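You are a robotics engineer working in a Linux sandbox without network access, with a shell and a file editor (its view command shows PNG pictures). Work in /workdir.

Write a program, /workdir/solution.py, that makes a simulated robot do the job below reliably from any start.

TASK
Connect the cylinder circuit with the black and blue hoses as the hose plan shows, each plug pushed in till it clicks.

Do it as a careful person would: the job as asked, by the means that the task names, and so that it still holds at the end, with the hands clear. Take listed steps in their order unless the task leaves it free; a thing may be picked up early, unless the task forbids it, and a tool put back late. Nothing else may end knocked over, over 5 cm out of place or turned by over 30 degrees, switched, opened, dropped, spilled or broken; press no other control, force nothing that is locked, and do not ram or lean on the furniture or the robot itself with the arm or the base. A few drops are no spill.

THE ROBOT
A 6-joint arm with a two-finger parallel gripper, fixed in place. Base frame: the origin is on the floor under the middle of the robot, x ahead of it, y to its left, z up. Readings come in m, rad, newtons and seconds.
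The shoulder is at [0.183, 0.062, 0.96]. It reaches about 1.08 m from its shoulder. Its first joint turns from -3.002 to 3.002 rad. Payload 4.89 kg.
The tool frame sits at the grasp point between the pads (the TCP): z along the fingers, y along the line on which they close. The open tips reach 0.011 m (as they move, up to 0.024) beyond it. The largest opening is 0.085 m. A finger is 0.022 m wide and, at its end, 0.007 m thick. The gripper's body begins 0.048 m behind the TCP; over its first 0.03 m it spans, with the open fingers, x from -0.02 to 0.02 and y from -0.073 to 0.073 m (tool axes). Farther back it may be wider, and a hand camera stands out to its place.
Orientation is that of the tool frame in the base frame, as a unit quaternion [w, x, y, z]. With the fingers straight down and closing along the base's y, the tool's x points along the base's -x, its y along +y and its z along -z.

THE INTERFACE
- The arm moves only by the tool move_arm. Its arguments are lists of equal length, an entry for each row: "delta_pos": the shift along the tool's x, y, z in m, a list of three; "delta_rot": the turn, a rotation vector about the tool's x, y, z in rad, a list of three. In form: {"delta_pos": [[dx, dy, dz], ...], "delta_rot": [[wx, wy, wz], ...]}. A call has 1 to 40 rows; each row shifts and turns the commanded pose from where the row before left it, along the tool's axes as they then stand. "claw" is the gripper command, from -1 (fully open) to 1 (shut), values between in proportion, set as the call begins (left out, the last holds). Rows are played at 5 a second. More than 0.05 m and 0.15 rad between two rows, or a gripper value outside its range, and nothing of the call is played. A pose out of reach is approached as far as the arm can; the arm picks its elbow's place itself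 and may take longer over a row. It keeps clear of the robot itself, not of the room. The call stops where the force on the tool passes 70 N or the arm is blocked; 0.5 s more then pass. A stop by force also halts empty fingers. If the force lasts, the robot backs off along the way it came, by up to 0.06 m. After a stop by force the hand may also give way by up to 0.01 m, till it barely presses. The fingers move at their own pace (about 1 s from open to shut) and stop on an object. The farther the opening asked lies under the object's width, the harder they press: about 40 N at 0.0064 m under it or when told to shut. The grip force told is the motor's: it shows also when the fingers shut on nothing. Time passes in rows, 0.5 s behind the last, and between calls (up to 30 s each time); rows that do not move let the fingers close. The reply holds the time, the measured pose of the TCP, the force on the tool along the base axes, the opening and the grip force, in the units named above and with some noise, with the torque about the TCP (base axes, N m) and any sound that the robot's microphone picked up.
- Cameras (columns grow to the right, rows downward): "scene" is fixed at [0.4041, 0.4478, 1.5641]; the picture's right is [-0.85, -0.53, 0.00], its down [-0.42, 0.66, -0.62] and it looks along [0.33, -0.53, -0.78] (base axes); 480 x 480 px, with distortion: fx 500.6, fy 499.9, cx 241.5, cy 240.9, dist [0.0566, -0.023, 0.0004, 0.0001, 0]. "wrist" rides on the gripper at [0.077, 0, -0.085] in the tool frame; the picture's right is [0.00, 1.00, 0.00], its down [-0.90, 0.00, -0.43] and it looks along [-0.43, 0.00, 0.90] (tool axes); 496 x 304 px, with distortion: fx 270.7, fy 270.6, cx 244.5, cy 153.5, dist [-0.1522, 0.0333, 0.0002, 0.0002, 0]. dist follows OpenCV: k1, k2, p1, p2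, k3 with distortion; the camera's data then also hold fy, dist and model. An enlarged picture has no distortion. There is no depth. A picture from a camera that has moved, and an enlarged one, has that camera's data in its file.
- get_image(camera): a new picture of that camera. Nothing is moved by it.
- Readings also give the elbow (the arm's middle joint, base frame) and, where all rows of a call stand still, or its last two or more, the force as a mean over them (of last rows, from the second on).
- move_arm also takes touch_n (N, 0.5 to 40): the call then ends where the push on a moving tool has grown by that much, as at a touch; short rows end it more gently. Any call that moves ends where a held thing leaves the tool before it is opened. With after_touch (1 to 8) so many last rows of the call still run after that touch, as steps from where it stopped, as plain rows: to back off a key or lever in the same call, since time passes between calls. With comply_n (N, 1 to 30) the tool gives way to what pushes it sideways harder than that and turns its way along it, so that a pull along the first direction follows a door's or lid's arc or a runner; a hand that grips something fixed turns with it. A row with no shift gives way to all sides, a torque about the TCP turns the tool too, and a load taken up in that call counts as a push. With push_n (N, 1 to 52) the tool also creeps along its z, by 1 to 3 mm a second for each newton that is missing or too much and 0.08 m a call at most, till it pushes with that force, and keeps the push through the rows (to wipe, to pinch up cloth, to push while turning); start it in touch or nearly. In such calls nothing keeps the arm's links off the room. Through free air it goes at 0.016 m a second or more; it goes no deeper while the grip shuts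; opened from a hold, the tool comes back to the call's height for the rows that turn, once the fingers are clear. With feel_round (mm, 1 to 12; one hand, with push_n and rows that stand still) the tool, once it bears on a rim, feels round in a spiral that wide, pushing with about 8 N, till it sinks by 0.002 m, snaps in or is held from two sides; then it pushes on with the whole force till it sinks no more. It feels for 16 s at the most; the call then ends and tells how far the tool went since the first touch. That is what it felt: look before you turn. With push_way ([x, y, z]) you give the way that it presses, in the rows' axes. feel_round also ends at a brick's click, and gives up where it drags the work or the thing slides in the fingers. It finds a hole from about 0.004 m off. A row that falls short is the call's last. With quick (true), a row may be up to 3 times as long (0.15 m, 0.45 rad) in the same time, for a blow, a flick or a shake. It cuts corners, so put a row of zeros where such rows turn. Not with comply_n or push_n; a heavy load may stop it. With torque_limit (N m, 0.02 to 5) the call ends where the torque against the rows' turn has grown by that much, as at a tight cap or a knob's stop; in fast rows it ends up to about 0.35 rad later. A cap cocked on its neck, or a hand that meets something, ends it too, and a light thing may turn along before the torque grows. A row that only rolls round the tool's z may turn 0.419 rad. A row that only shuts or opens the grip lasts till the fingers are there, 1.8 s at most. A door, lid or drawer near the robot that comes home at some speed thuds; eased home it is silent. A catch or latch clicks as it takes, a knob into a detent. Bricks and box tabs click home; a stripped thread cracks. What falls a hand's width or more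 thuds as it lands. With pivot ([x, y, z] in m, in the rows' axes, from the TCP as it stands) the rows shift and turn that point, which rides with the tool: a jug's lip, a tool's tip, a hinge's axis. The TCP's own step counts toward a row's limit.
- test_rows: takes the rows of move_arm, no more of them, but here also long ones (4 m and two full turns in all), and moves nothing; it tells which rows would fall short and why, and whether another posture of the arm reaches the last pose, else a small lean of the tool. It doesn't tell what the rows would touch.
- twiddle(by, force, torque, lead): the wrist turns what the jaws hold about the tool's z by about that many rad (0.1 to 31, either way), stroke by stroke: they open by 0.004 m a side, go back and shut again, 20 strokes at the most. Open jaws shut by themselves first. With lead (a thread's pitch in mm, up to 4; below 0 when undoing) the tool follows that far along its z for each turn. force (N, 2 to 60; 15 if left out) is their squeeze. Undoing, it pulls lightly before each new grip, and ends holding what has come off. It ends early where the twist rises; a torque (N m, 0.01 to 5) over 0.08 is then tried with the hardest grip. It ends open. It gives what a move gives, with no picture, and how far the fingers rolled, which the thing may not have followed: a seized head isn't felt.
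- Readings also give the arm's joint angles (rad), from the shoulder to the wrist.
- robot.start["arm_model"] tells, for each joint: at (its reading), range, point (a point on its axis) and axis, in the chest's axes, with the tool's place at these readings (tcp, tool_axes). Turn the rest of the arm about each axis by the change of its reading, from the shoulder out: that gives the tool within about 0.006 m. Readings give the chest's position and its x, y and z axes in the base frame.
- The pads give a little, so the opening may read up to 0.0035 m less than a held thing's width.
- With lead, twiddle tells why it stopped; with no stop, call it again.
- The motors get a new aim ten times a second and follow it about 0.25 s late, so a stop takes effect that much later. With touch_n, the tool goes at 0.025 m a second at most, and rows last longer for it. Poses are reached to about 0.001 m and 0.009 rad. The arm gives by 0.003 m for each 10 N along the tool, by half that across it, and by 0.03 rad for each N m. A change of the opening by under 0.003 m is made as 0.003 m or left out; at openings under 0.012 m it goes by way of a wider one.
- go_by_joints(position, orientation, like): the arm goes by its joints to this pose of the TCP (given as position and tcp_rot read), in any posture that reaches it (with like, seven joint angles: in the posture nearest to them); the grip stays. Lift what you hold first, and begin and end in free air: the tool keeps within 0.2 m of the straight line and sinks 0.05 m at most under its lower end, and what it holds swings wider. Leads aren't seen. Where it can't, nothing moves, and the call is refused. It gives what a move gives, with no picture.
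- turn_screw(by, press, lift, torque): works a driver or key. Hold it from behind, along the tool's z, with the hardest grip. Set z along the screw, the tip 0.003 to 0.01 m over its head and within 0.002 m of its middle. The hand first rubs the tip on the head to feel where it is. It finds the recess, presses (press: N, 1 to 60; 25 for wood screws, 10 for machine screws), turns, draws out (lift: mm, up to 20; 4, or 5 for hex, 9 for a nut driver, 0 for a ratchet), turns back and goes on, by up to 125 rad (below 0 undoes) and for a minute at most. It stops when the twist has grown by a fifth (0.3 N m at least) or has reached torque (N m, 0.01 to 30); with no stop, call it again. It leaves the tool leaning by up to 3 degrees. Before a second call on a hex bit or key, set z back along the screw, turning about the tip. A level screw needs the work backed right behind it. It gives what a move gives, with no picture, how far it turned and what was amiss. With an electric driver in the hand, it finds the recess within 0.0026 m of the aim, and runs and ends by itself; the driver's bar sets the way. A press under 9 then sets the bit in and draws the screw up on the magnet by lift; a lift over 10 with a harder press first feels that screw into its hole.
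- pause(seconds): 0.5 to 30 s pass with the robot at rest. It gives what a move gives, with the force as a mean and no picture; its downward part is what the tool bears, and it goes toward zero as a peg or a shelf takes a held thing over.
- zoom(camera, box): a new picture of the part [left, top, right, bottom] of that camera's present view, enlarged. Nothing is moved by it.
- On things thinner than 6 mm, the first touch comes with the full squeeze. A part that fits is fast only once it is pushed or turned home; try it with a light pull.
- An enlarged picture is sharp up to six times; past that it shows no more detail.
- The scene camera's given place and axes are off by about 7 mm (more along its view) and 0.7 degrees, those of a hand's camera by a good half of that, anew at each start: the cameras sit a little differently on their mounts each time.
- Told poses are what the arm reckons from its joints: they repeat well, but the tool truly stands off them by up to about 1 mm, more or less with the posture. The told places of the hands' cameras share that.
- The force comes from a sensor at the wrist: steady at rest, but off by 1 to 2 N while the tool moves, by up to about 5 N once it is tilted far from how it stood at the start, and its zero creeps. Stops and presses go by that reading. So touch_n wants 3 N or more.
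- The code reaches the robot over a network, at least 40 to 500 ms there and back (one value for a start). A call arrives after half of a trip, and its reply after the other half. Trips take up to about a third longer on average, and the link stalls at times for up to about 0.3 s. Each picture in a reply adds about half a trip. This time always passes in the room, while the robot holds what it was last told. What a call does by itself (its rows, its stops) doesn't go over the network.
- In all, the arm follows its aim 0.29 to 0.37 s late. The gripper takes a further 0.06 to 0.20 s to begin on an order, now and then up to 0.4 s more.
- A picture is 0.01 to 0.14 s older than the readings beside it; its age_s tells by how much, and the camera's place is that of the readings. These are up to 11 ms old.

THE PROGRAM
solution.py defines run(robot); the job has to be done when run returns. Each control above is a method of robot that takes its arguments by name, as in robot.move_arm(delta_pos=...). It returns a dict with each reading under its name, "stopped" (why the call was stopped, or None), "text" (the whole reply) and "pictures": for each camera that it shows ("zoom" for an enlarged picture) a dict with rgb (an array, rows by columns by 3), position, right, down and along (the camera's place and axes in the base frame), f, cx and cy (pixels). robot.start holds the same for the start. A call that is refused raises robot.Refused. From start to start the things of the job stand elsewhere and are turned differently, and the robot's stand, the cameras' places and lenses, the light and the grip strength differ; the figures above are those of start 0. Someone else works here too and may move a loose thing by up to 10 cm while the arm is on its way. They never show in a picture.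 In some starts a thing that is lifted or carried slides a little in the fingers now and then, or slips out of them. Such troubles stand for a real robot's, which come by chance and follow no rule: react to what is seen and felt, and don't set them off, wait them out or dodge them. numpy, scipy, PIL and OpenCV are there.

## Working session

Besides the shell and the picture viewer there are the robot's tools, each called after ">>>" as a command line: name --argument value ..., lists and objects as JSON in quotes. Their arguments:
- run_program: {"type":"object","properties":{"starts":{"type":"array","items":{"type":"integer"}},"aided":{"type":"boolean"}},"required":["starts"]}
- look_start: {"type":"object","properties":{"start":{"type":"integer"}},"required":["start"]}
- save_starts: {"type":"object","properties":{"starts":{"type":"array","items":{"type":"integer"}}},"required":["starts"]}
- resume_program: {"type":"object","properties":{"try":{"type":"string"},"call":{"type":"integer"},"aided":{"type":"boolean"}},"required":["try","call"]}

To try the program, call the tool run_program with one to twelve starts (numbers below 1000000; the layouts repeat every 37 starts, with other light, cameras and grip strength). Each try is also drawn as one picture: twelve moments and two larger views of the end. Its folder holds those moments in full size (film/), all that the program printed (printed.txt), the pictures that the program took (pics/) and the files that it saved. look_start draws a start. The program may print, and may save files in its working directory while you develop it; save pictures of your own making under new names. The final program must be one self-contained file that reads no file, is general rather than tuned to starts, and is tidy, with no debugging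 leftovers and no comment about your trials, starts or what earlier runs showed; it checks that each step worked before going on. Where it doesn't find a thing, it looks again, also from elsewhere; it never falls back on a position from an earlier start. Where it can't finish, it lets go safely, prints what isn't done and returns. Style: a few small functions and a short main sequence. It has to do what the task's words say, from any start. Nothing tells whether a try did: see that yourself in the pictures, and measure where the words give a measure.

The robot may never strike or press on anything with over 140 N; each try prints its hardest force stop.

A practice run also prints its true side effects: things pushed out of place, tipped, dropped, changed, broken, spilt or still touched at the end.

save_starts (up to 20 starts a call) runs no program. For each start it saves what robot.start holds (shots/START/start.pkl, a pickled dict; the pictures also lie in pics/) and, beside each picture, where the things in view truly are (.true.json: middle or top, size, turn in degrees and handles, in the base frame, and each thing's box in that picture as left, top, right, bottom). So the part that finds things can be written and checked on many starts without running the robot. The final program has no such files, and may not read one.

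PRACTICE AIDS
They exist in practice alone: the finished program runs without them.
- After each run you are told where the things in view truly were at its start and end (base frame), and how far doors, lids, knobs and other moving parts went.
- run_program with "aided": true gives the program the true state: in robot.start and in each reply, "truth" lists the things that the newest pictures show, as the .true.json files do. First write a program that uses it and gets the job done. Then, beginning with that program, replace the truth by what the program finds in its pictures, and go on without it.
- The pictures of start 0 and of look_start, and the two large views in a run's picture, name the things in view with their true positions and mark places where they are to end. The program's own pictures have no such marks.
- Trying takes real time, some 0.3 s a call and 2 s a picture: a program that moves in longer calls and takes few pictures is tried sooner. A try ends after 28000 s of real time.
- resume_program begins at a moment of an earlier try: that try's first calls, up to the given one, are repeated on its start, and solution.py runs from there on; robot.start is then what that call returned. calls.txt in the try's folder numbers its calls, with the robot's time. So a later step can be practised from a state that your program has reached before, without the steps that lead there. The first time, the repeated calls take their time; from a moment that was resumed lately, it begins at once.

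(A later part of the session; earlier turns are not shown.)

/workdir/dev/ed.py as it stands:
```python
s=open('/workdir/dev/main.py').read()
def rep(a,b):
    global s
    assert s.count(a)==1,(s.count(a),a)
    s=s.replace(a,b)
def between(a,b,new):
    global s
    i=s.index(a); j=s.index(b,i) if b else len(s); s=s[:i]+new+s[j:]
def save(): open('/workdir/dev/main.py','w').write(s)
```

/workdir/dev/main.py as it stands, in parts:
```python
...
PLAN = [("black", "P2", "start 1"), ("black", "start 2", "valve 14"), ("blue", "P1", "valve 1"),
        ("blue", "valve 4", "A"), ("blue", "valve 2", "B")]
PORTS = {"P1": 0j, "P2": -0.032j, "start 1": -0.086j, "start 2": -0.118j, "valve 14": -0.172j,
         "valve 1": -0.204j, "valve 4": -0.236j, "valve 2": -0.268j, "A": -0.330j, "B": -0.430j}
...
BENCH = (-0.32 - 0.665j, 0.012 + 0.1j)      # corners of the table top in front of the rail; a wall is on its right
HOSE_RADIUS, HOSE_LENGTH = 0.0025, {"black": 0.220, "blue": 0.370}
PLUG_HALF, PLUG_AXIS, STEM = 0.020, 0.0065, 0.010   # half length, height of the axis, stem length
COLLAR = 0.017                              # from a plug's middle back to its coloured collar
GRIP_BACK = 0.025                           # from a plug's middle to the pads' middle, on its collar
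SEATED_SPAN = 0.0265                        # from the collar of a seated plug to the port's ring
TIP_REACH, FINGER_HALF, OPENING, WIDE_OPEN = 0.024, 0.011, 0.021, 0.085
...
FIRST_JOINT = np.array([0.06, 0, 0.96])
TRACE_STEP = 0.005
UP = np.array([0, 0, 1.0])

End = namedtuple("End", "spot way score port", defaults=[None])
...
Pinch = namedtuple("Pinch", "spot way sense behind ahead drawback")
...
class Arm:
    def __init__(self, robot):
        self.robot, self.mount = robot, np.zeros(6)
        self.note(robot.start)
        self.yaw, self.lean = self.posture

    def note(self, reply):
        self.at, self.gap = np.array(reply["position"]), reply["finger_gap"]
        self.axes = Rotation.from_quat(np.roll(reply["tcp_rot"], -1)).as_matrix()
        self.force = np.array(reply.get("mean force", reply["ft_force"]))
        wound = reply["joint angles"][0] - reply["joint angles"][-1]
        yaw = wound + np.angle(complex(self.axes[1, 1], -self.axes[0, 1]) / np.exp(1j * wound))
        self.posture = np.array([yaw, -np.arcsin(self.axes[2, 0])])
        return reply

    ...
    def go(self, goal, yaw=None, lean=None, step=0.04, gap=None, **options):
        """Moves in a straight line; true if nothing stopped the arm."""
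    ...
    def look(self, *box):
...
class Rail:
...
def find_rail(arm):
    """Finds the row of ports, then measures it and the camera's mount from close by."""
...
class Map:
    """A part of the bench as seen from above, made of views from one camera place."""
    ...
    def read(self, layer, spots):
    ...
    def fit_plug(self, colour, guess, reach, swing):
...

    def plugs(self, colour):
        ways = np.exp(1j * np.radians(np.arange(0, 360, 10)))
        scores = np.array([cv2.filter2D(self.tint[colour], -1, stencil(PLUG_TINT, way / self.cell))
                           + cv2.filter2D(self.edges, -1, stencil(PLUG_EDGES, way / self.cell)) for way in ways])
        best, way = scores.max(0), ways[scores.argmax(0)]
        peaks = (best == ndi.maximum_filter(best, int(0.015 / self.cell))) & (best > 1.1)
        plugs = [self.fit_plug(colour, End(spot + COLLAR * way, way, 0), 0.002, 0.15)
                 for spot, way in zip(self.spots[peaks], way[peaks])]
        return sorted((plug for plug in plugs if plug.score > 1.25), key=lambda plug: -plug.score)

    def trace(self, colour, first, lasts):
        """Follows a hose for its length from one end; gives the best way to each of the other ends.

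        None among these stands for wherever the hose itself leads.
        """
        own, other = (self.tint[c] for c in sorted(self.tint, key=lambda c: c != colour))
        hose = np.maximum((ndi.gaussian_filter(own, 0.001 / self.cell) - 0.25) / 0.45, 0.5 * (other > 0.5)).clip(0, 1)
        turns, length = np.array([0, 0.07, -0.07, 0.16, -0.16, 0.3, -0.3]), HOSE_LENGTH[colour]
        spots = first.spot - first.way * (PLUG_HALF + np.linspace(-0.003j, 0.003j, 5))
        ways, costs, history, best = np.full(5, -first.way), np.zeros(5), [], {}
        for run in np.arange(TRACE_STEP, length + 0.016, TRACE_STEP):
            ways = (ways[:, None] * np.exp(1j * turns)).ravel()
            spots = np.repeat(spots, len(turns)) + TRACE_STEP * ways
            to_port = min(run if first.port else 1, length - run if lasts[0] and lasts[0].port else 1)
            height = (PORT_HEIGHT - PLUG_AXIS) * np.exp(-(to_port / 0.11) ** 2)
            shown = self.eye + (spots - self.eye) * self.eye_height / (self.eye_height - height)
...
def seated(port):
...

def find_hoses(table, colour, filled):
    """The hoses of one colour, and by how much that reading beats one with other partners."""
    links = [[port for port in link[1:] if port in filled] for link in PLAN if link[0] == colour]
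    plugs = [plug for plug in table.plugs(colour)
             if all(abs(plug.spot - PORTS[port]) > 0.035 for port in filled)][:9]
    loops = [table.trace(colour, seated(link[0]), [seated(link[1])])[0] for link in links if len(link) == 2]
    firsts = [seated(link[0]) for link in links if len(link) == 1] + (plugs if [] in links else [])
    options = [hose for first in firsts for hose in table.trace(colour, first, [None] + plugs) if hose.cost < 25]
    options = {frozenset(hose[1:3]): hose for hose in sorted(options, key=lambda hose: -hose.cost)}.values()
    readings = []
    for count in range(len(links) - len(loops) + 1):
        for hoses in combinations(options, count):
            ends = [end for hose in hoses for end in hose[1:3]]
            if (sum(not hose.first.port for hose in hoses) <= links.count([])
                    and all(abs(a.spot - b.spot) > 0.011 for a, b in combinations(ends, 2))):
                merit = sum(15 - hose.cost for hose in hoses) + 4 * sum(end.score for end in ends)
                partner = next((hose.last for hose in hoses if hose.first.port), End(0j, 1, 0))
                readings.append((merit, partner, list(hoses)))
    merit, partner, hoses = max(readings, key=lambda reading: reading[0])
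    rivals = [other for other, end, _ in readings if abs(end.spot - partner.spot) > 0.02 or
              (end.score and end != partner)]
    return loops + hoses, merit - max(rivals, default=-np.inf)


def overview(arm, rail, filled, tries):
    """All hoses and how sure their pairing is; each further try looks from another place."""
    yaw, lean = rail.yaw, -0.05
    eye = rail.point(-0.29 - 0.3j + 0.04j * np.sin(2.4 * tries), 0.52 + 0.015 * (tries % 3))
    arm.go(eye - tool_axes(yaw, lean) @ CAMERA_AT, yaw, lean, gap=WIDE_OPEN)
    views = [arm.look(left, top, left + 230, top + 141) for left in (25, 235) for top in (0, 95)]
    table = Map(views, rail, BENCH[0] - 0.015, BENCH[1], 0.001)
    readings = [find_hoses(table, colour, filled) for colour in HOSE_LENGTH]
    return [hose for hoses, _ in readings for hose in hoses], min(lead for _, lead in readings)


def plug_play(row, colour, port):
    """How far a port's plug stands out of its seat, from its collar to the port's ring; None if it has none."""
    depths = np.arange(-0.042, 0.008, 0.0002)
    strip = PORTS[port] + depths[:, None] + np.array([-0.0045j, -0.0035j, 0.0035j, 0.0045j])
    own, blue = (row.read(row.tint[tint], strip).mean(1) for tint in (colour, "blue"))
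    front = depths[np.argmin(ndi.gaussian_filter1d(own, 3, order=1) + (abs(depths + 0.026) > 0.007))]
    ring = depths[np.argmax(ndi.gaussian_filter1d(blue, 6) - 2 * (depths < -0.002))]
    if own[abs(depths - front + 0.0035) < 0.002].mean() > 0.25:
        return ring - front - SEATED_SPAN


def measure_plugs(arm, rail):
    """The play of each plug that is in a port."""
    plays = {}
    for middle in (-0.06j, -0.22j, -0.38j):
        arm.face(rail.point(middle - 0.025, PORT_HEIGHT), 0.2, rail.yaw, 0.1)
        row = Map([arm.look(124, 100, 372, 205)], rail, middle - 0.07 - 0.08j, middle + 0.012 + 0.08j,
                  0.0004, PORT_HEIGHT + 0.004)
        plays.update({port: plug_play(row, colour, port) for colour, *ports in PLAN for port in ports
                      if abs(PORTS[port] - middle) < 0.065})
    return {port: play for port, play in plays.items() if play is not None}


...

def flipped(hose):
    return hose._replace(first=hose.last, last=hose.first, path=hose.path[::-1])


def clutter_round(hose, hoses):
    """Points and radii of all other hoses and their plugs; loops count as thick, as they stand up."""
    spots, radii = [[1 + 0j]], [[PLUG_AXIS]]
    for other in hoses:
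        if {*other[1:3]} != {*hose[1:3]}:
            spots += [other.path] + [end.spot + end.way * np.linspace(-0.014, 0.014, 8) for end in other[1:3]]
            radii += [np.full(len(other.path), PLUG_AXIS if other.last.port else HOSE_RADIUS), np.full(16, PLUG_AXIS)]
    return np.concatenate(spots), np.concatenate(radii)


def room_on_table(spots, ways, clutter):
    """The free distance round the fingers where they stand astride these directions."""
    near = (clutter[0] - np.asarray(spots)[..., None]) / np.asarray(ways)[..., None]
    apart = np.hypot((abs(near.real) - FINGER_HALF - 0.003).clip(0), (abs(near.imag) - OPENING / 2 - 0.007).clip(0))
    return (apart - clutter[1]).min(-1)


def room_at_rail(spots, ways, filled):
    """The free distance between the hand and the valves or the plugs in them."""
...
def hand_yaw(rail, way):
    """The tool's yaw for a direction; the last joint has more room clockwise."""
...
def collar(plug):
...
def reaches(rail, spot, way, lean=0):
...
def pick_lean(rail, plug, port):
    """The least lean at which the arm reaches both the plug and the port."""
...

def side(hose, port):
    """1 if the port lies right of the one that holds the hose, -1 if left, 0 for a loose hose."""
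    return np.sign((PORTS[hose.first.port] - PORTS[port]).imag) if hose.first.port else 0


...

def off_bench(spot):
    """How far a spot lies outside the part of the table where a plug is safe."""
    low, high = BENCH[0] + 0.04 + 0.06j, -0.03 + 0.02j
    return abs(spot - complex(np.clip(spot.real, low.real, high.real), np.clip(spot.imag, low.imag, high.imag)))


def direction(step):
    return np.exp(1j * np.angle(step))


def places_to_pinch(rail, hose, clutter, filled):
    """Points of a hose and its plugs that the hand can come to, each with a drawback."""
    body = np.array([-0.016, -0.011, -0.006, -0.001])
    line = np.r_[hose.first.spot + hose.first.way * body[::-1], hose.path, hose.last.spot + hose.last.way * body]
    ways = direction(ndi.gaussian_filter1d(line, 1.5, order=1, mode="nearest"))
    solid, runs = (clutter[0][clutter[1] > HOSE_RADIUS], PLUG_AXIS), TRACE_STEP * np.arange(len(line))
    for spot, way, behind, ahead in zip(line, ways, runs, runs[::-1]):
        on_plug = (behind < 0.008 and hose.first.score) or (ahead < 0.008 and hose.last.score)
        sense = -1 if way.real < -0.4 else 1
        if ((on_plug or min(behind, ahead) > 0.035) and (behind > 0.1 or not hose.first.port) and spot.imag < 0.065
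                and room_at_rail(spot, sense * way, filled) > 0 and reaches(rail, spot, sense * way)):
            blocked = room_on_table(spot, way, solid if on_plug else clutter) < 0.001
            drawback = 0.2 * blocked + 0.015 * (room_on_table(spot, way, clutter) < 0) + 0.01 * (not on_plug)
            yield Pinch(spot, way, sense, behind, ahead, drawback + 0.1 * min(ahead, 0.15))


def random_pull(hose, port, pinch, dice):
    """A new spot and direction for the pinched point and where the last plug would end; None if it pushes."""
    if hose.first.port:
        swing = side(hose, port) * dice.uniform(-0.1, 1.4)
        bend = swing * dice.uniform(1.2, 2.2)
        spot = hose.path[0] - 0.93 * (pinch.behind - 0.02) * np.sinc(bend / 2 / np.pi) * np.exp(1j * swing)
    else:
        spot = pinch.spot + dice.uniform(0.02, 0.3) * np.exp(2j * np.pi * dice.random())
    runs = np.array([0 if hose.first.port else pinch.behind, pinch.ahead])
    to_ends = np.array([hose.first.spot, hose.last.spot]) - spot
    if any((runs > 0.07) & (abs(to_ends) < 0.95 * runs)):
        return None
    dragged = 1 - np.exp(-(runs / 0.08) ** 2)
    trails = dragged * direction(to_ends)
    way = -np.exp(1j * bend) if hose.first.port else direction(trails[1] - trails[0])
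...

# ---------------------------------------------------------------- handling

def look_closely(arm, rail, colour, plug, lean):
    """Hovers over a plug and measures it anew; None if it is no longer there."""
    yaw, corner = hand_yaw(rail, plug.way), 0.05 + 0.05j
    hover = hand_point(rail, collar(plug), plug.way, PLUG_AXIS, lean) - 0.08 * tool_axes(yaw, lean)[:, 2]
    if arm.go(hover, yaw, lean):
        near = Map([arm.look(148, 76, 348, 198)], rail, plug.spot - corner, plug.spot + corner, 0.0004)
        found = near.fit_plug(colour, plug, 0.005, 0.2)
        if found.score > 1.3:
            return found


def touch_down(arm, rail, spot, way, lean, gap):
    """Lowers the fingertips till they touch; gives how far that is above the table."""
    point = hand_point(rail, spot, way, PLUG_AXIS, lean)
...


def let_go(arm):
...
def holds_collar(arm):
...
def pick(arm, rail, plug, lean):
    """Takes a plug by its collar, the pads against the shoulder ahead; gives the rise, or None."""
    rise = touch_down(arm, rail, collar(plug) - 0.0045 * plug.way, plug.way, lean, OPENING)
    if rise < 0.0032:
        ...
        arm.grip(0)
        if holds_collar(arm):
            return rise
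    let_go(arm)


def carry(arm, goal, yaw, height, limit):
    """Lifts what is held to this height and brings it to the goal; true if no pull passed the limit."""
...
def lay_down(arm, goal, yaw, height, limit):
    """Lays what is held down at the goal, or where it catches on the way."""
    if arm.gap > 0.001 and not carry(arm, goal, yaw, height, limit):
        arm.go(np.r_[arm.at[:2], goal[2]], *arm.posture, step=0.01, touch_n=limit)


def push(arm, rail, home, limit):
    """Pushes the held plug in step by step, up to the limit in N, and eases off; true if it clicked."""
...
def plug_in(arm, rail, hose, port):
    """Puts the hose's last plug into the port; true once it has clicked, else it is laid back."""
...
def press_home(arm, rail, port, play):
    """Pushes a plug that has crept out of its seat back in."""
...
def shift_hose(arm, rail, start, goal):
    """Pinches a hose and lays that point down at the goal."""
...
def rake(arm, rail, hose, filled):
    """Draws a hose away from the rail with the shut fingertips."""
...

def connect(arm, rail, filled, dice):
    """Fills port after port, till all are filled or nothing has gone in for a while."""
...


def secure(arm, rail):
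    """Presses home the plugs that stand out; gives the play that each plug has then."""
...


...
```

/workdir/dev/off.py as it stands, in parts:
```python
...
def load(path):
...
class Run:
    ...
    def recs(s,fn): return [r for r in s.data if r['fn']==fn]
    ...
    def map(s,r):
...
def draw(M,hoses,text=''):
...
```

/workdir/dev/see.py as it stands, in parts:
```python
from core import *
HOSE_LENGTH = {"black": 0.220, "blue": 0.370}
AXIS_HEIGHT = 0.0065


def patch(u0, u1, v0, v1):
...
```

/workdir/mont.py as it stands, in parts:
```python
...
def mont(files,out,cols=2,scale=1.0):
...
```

View /workdir/pics/a.png

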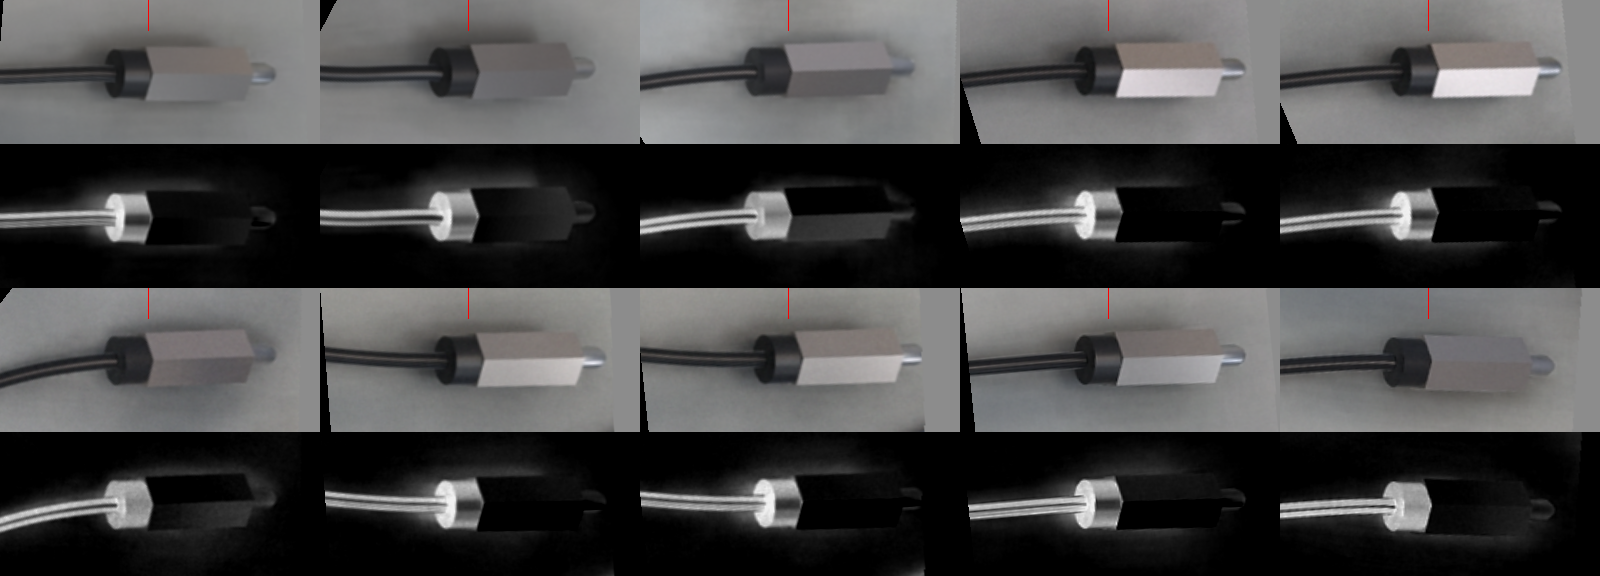

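```bash
cd /workdir/dev; cat > e6.py <<'E'
from ed import *
rep('''    def plugs(self, colour):''','''    def along(self, colour, plug):
        """The tint along a plug's flanks, at the distances DEPTHS ahead of its middle."""
        strip = DEPTHS[:, None] + np.array([-0.0045j, -0.0035j, 0.0035j, 0.0045j])
        return self.read(self.tint[colour], plug.spot + plug.way * strip).mean(1)

    def shoulder(self, colour, plug):
        """How far ahead of a plug's middle its collar ends."""
        fall = ndi.gaussian_filter1d(self.along(colour, plug), 3, order=1)
        return DEPTHS[np.argmin(fall + (abs(DEPTHS - SHOULDER) > 0.007))]

    def plugs(self, colour):''')
rep('GRIP_BACK = 0.025 ','SHOULDER = -0.0125                          # where the collar is seen to end, from a plug\'s middle\nGRIP_BACK = 0.025 ')
rep('TRACE_STEP = 0.005\n','TRACE_STEP, DEPTHS = 0.005, np.arange(-0.03, 0.02, 0.0002)\n')
save()
E
python3 e6.py; cat > t18.py <<'E'
from data import *
D=pickle.load(open('/tmp/close.pkl','rb')); by={}
for d,col,M,f,t,plug in D:
    sh=M.shoulder(col,f); g=f._replace(spot=f.spot+f.way*(sh-S.SHOULDER))
    e=lambda f:((f.spot-0.017*f.way)-(t[1]-0.017*(t[2] or f.way)))/f.way*1000
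    by.setdefault(d,[]).append((e(f).real,e(g).real,f.way.imag>0,col=='blue'))
for d,r in by.items():
    r=np.array(r,float); print(d,'old',r[:,0].min().round(1),r[:,0].max().round(1),'new',np.percentile(r[:,1],[0,50,100]).round(1),'left',np.median(r[r[:,2]>0,1]).round(1),'right',np.median(r[r[:,2]==0,1]).round(1))
r=np.array(sum(by.values(),[]),float); print([np.percentile(r[r[:,3]==b,1],[0,5,50,95,100]).round(1) for b in(0,1)])
E
python3 t18.py
```

```text
/015_start0 old 0.3 2.6 new [0.2 0.5 0.7] left 0.2 right 0.7
015_start28 old 0.8 2.6 new [0.2 0.6 1.2] left 0.6 right 0.6
015_start32 old 1.3 2.7 new [0.6 1.2 1.4] left 0.8 right 1.4
/015_start5 old 1.1 2.8 new [-0.1  0.7  1.3] left 0.9 right 0.3
016_start17 old 1.3 4.5 new [-0.2  0.9  4.1] left 1.3 right 0.1
016_start25 old 0.9 3.2 new [0.2 0.9 1.7] left 0.6 right 1.2
016_start26 old 1.0 3.0 new [0.1 0.8 1.3] left 0.7 right 1.1
016_start31 old 1.3 2.5 new [0.2 0.7 2.1] left 0.6 right 0.8
016_start37 old 1.5 3.5 new [0.2 1.1 1.8] left 1.6 right 0.5
016_start69 old 0.7 3.0 new [-0.   0.5  1.5] left 0.2 right 0.8
/018_start1 old 1.0 3.1 new [0.3 1.3 2.2] left 1.4 right 1.2
/018_start2 old -0.1 3.4 new [0.2 1.1 3.2] left 1.6 right 0.6
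/018_start3 old -2.6 2.9 new [-0.5 -0.   2.2] left -0.1 right 1.6
/018_start4 old -0.1 4.4 new [1.4 2.1 3.5] left 2.0 right 2.2
[array([-0.5, -0.4,  0.7,  2.2,  3.2]), array([-0.5, -0. ,  0.8,  2.2,  4.1])]
```

```bash
cd /workdir/dev; cp main.py main_v2.py; cat > e7.py <<'E'
from ed import *
rep('SHOULDER = -0.0125 ','SHOULDER = -0.0118 ')
rep('HOSE_RADIUS, HOSE_LENGTH = 0.0025, {"black": 0.220, "blue": 0.370}\n','''HOSE_LENGTH = {"black": 0.220, "blue": 0.370}
LOOP_DEPTH = {"black": 0.140, "blue": 0.185}        # how far a connected hose reaches out from the rail
HOSE_RADIUS, LOOP_RADIUS = 0.0025, 0.007    # a loop counts as thick, as it stands up
''')
rep('SEATED_SPAN = 0.0265','SEATED_SPAN = 0.0270')
rep('        self.robot, self.mount = robot, np.zeros(6)\n','        self.robot, self.mount, self.heard_pop = robot, np.zeros(6), False\n')
rep('''        wound = reply["joint angles"]''','''        self.heard_pop |= "pop" in reply["text"]
        wound = reply["joint angles"]''')
rep('turns, length = np.array([0, 0.07, -0.07, 0.16, -0.16, 0.3, -0.3]), HOSE_LENGTH[colour]','turns, length = np.array([0, 0.07, -0.07, 0.16, -0.16, 0.3, -0.3, 0.55, -0.55]), HOSE_LENGTH[colour]')
between('def find_hoses','def overview','''def overlap(hose, other):
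    """The cost of two paths that run along the same stretch of hose."""
    return 0.4 * (abs(hose.path[:, None] - other.path).min(1) < 0.0035).sum()


def rated(hose, loops):
    """A path costs more along a loop; a plugged hose that can't be followed may end at any plain plug."""
    cost = hose.cost + sum(overlap(hose, loop) for loop in loops)
    if hose.first.port and hose.last.score > 1.6 and abs(hose.last.spot - hose.first.spot) < HOSE_LENGTH[hose.colour]:
        cost = min(cost, 20)
    return hose._replace(cost=cost)


def readings(options, anchors, loose):
    """Each set of these paths that can be true together: its merit, where the anchored hoses end, the set."""
    for count in range(len(anchors) + loose + 1):
        for hoses in combinations(options, count):
            ends = [end for hose in hoses for end in hose[1:3]]
            if (sum(not hose.first.port for hose in hoses) <= loose
                    and all(abs(a.spot - b.spot) > 0.011 for a, b in combinations(ends, 2))):
                merit = (sum(15 - hose.cost for hose in hoses) + 4 * sum(end.score for end in ends)
                         - sum(overlap(*pair) for pair in combinations(hoses, 2)))
                yield merit, [next((h.last for h in hoses if h.first == end), end) for end in anchors], list(hoses)


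def find_hoses(table, colour, filled):
    """The hoses of one colour, and by how much that reading beats one with other partners."""
    links = [[seated(port) for port in link[1:] if port in filled] for link in PLAN if link[0] == colour]
    anchors, loose = [link[0] for link in links if len(link) == 1], links.count([])
    loops = [table.trace(colour, link[0], link[1:])[0] for link in links if len(link) == 2]
    plugs = [plug for plug in table.plugs(colour) if all(abs(plug.spot - PORTS[port]) > 0.035 for port in filled)][:9]
    paths = [rated(hose, loops) for first in anchors + (plugs if loose else [])
             for hose in table.trace(colour, first, [None] + plugs)]
    options = {frozenset(hose[1:3]): hose for hose in sorted(paths, key=lambda hose: -hose.cost) if hose.cost < 25}
    possible = list(readings(options.values(), anchors, loose))
    merit, partners, hoses = max(possible, key=lambda reading: reading[0])
    rivals = [other for other, ends, _ in possible if any(
        abs(end.spot - partner.spot) > 0.02 or (end.score and end != partner) for end, partner in zip(ends, partners))]
    return loops + hoses, merit - max(rivals, default=-np.inf)


''')
rep('''    readings = [find_hoses(table, colour, filled) for colour in HOSE_LENGTH]
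    return [hose for hoses, _ in readings for hose in hoses], min(lead for _, lead in readings)''','''    found = [find_hoses(table, colour, filled) for colour in HOSE_LENGTH]
    return [hose for hoses, _ in found for hose in hoses], min(lead for _, lead in found)''')
between('    depths = np.arange(-0.042','def measure_plugs','''    plug = seated(port)
    front = row.shoulder(colour, plug)
    ring = DEPTHS[np.argmax(ndi.gaussian_filter1d(row.along("blue", plug), 6) - 2 * (DEPTHS < STEM - 0.002))]
    if row.along(colour, plug)[abs(DEPTHS - front + 0.0035) < 0.002].mean() > 0.25:
        return ring - front - SEATED_SPAN


''')
between('def flipped','def room_on_table','''def flipped(hose):
    return hose._replace(first=hose.last, last=hose.first, path=hose.path[::-1])


def direction(step):
    return np.exp(1j * np.angle(step))


def clutter_of(hoses):
    """Points and radii of these hoses and their plugs."""
    spots, radii = [[1 + 0j]], [[LOOP_RADIUS]]
    for hose in hoses:
        spots += [hose.path] + [end.spot + end.way * np.linspace(-0.014, 0.014, 8) for end in hose[1:3]]
        radii += [np.full(len(hose.path), LOOP_RADIUS if hose.last.port else HOSE_RADIUS), np.full(16, PLUG_AXIS)]
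    return np.concatenate(spots), np.concatenate(radii)


def thick(clutter, radius):
    return clutter[0][clutter[1] >= radius], radius


''')
between('def side(','# ---------------------------------------------------------------- handling','''def off_bench(spot):
    """How far a spot lies outside the part of the table where a plug is safe."""
    low, high = BENCH[0] + 0.04 + 0.06j, -0.03 + 0.02j
    return abs(spot - complex(np.clip(spot.real, low.real, high.real), np.clip(spot.imag, low.imag, high.imag)))


def intrusion(hose, links):
    """How deep a hose lies in the places that the loops of these links take."""
    spots = np.r_[hose.path, [end.spot + 0.01 * end.way for end in hose[1:3]]]
    depths = np.zeros(len(spots))
    for colour, left, right in links:
        sideways = np.minimum(PORTS[left].imag - spots.imag, spots.imag - PORTS[right].imag) + 0.025
        depths = np.maximum(depths, np.minimum(sideways, spots.real + LOOP_DEPTH[colour]))
    return depths.max() + 2 * depths.mean()


def random_pull(hose, side, pinch, dice):
    """A new spot and direction for the pinched point and how the hose would lie; None if that pushes it."""
    if hose.first.port:
        swing = side * dice.uniform(-0.1, 1.4)
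        bend = swing * dice.uniform(1.2, 2.2)
        spot = hose.path[0] - 0.93 * (pinch.behind - 0.02) * np.sinc(bend / 2 / np.pi) * np.exp(1j * swing)
    else:
        spot = pinch.spot + dice.uniform(0.02, 0.25) * np.exp(2j * np.pi * dice.random())
    runs = np.array([0 if hose.first.port else pinch.behind, pinch.ahead])
    to_ends = np.array([hose.first.spot, hose.last.spot]) - spot
    if any((runs > 0.07) & (abs(to_ends) < 0.95 * runs)):
        return None
    dragged = 1 - np.exp(-(runs / 0.08) ** 2)
    trails = dragged * direction(to_ends)
    way = -np.exp(1j * bend) if hose.first.port else direction(trails[1] - trails[0])
    ways = direction((1 - dragged) * np.array([-way, way]) + trails)
    first, last = (End(spot + run * heading, heading, 0) for run, heading in zip(runs, ways))
    path = np.concatenate([spot + np.arange(0, run + 0.001, 0.01) * heading for run, heading in zip(runs, ways)])
    return spot, way, hose._replace(first=hose.first if hose.first.port else first, last=last, path=path)


class Scene:
    """The hoses as last seen; the target is the hose whose last plug is to go into the next port."""

    def __init__(self, rail, filled, hoses, dice):
        self.rail, self.filled, self.hoses, self.dice = rail, filled, hoses, dice
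        self.closed = [link for link in PLAN if set(link[1:]) <= filled]
        self.link = max((link for link in PLAN if link not in self.closed), key=lambda link: len(filled & set(link)))
        self.port = next(port for port in self.link[1:] if port not in filled)
        self.partner = next((port for port in self.link[1:] if port in filled), None)
        self.side = 0 if not self.partner else 1 if self.partner == self.link[1] else -1
        options = [flipped(hose) if not self.partner and hose.first.spot.imag > hose.last.spot.imag else hose
                   for hose in hoses
                   if hose.colour == self.link[0] and hose.first.port == self.partner and not hose.last.port]
        self.target = max(options, key=self.handiness, default=None)

    def others(self, hose):
        return [other for other in self.hoses if {*other[1:3]} != {*hose[1:3]}]

    def plug_room(self, plug, clutter):
        """The free distance round the hand at this plug; below zero if it cannot be taken there."""
        if pick_lean(self.rail, plug, self.port) is None or self.side * np.angle(plug.way) > 1:
            return -0.05
        crossed = abs(plug.spot + plug.way * np.linspace(-0.015, 0.005, 5)[:, None] - clutter[0]).min() - 0.006
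        return min(room_on_table(collar(plug), plug.way, clutter), room_at_rail(collar(plug), plug.way, self.filled),
                   crossed)

    def lies_free(self, hose):
        return hose.last.score > 0 and self.plug_room(hose.last, clutter_of(self.others(hose))) > 0

    def handiness(self, hose):
        return 0.1 * self.lies_free(hose) + 2 * hose.path.real.mean() + hose.path.imag.mean()

    def mislaid(self, hose, is_target):
        """How far a loose hose lies off the bench, among the loops or where the next loop is to lie."""
        return (intrusion(hose, self.closed + ([] if is_target else [self.link]))
                + 2 * sum(max(off_bench(end.spot) - 0.015, 0) for end in hose[1:3]))

    def pinches(self, hose, clutter):
        """Points of a hose and its plugs that the hand can come to, each with a drawback."""
        body = np.array([-0.016, -0.011, -0.006, -0.001])
        line = np.r_[hose.first.spot + hose.first.way * body[::-1], hose.path, hose.last.spot + hose.last.way * body]
        ways = direction(ndi.gaussian_filter1d(line, 1.5, order=1, mode="nearest"))
        runs = TRACE_STEP * np.arange(len(line))
        for spot, way, behind, ahead in zip(line, ways, runs, runs[::-1]):
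            on_plug = (behind < 0.008 and hose.first.score) or (ahead < 0.008 and hose.last.score)
            sense = -1 if way.real < -0.4 else 1
            if ((on_plug or min(behind, ahead) > 0.035) and (behind > 0.1 or not hose.first.port) and spot.imag < 0.065
                    and room_on_table(spot, way, thick(clutter, LOOP_RADIUS)) > -0.004
                    and room_at_rail(spot, sense * way, self.filled) > 0 and reaches(self.rail, spot, sense * way)):
                blocked = room_on_table(spot, way, thick(clutter, PLUG_AXIS) if on_plug else clutter) < 0.001
                drawback = 0.2 * blocked + 0.015 * (room_on_table(spot, way, clutter) < 0) + 0.01 * (not on_plug)
                yield Pinch(spot, way, sense, behind, ahead, drawback + 0.1 * min(behind, ahead, 0.15))

    def plan_shift(self, hose, judge):
        """Where to pinch a hose, where to pull it and how it would lie, as the judge likes best; None if nowhere."""
        clutter, options = clutter_of(self.others(hose)), []
        pinches = list(self.pinches(hose, clutter))
        odds = np.exp([-pinch.drawback / 0.015 for pinch in pinches])
        for i in self.dice.choice(len(pinches), 2000, p=odds / odds.sum()) if pinches else ():
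            pinch, pull = pinches[i], random_pull(hose, self.side, pinches[i], self.dice)
            if pull and off_bench(pull[0]) < 0.01:
                start, goal = (pinch.spot, pinch.sense * pinch.way), (pull[0], pinch.sense * pull[1])
                turn = abs(hand_yaw(self.rail, goal[1]) - hand_yaw(self.rail, start[1]))
                if turn < 2.4 and room_at_rail(*goal, self.filled) > 0 and reaches(self.rail, *goal):
                    merit = (judge(pull[2], clutter) + min(room_on_table(*goal, clutter), 0.005) - pinch.drawback
                             - 0.05 * abs(goal[0] - pinch.spot) - 0.005 * turn)
                    options.append((merit, (start, goal, pull[2])))
        return max(options, key=lambda option: option[0], default=(0, None))[1]

    def judge_target(self, hose, clutter):
        awkward = 0.03 * max(abs(hand_yaw(self.rail, hose.last.way) + 0.2) - 2.1, 0)
        return (min(self.plug_room(hose.last, clutter), 0.03) - off_bench(hose.last.spot) - awkward
                - (0 if self.partner else self.mislaid(hose, True)))

    def judge_other(self, hose, clutter):
        apart = abs(hose.path[:, None] - self.target.path).min()
        rooms = [min(room_on_table(collar(end), end.way, clutter), 0.01) - off_bench(end.spot) for end in hose[1:3]]
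        return (min(abs(hose.path - collar(self.target.last)).min(), 0.05) + 2 * min(apart, 0.01) + 0.5 * sum(rooms)
                - self.mislaid(hose, False) - 0.15 * intrusion(hose, [link for link in PLAN if link[0] == hose.colour]))

    def worst_laid(self):
        """The loose hose that most needs moving before the next link is begun, or None."""
        loose = [(self.mislaid(hose, False), hose) for hose in self.others(self.target) if not hose.first.port]
        fault, hose = max(loose + [(self.mislaid(self.target, True), self.target)], key=lambda pair: pair[0])
        return hose if fault > 0.012 and not self.partner else None

    def blocker(self):
        """The loose hose that crosses the target or crowds its plug, or None."""
        spot = collar(self.target.last)
        near = [hose for hose in self.others(self.target) if not hose.first.port and
                (abs(hose.path[:, None] - self.target.path).min() < 0.006 or abs(hose.path - spot).min() < 0.03)]
        return min(near, key=lambda hose: abs(hose.path - spot).min(), default=None)


''')
between('    if arm.go(hover, yaw, lean):','def touch_down','''    if arm.go(hover, yaw, lean):
        near = Map([arm.look(148, 104, 348, 226)], rail, plug.spot - corner, plug.spot + corner, 0.0004)
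        found = near.fit_plug(colour, plug, 0.005, 0.2)
        if found.score > 1.3:
            return found._replace(spot=found.spot + (near.shoulder(colour, found) - SHOULDER) * found.way)


''')
rep('collar(plug) - 0.0045 * plug.way','collar(plug) - 0.0028 * plug.way')
rep('if arm.gap > 0.001 and not carry(arm, goal, yaw, height, limit):','if arm.gap > 0.001 and not carry(arm, goal, yaw, height, limit) and arm.at[2] > goal[2] + 0.01:')
rep('''        if holds_collar(arm):
            push(arm, rail, home, 20)''','''        if arm.gap > 0.01:
            push(arm, rail, home, 18)''')
between('def connect','def secure','''def move_hose(arm, scene, hose):
    """Pulls the target so that its plug comes free, or another hose out of the way."""
    shift = scene.plan_shift(hose, scene.judge_target if hose is scene.target else scene.judge_other)
    if shift:
        shift_hose(arm, scene.rail, *shift[:2])
    else:
        rake(arm, scene.rail, hose, scene.filled)


def connect(arm, rail, filled, dice):
    """Fills port after port, till all are filled, a plug pops out or nothing has gone in for a while."""
    tries = misses = shifts = 0
    arm.heard_pop = False
    while len(filled) < len(PORTS) and tries < 16 and not arm.heard_pop:
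        hoses, lead = overview(arm, rail, filled, tries)
        scene, tries = Scene(rail, filled, hoses, dice), tries + 1
        if not scene.target:
            continue
        if tries <= 6 and scene.worst_laid():
            move_hose(arm, scene, scene.worst_laid())
        elif not scene.lies_free(scene.target) or lead < 4 or misses == 2:
            move_hose(arm, scene, (shifts % 2 and scene.blocker()) or scene.target)
            misses, shifts = 0, shifts + 1
        elif plug_in(arm, rail, scene.target, scene.port):
            filled.add(scene.port)
            tries = misses = shifts = 0
        else:
            misses += 1


''')
between('def secure',None,'''def secure(arm, rail, filled):
    """Presses home the plugs that have crept out; gives the play of each plug that is still in its port."""
    plays = measure_plugs(arm, rail, filled)
    loose = {port: play for port, play in plays.items() if play > 0.001}
    for port, play in loose.items():
        press_home(arm, rail, port, play)
    return measure_plugs(arm, rail, filled) if loose else plays


def do_job(arm):
    """Connects and checks, again if need be; gives the ports that have no seated plug in the end."""
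    rail, dice, filled, missing = find_rail(arm), np.random.default_rng(0), set(), list(PORTS)
    for _ in range(4):
        if rail and missing:
            connect(arm, rail, filled, dice)
            plays = secure(arm, rail, filled)
            filled, missing = set(plays), [port for port in PORTS if plays.get(port, 1) > 0.002]
    return missing


def run(robot):
    arm = Arm(robot)
    try:
        missing = do_job(arm)
        print("Not done: no seated plug in " + ", ".join(missing) if missing else "All five hoses are connected.")
    except robot.Refused as refusal:
        print("Not done: the robot refused a call:", refusal)
        let_go(arm)
    arm.go(arm.at + [-0.15, 0, 0.2], 0, 0)
''')
rep('''def measure_plugs(arm, rail):
    """The play of each plug that is in a port."""''','''def measure_plugs(arm, rail, filled):
    """The play of the plug in each of these ports that is seen to hold one."""''')
rep('if abs(PORTS[port] - middle) < 0.065})','if port in filled and abs(PORTS[port] - middle) < 0.065})')
save()
E
python3 e7.py
cat > plan_test.py <<'E'
from off import *
import time
ims=[]
for d in sys.argv[3:]:
  d,_,sel=d.partition(':'); R=Run('/workdir/runs/'+d)
  for k in sel.split(','):
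    rec=R.recs('overview')[int(k)]
    rail=S.Rail(rec['rail']); M=R.map(rec); t=time.time()
    F=[S.find_hoses(M,c,rec['filled']) for c in('black','blue')]; H=F[0][0]+F[1][0]; t1=time.time()
    sc=S.Scene(rail,rec['filled'],H,np.random.default_rng(0)); w=sc.target and sc.worst_laid(); free=sc.target and sc.lies_free(sc.target)
    im=draw(M,H,f'{d[4:]} {k} {sc.port} free={bool(free)} mis={bool(w)} lead={min(F[0][1],F[1][1],99):.0f}'); hh,ww=im.shape[:2]
    px=lambda z:(int(round(ww-1-(z-M.corner).imag/M.cell)),int(round(hh-1-(z-M.corner).real/M.cell)))
    if sc.target: cv2.circle(im,px(sc.target.last.spot),22,(255,255,255),1)
    for h,c in zip([w] if w else [] if free or not sc.target else [sc.target,sc.blocker()],[(255,255,255),(0,255,0)]):
        sh=h and sc.plan_shift(h,sc.judge_target if h is sc.target else sc.judge_other)
        if sh:
            cv2.arrowedLine(im,px(sh[0][0]),px(sh[1][0]),c,2,tipLength=0.08)
            for z in sh[2].path: cv2.circle(im,px(z),1,c,-1)
    print(round(t1-t,1),round(time.time()-t1,1),end=' | ')
    ims.append(im)
mont(ims,'/workdir/pics/a.png',int(sys.argv[1]),float(sys.argv[2]))
E
python3 plan_test.py 3 0.8 018_start1:0,3,4,15 018_start2:0,6,9 018_start3:0,24,27,28,31 018_start4:0,14,21
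```

```text
3.3 0.2 | 2.6 1.4 | 2.6 1.4 | 2.6 0.2 | 2.8 0.0 | 2.4 0.0 | 2.4 0.0 | 2.7 0.2 | 2.7 0.2 | 2.7 0.2 | 2.7 0.0 | 2.7 0.0 | 2.7 0.0 | 2.7 0.6 | 2.6 0.1 | 
```

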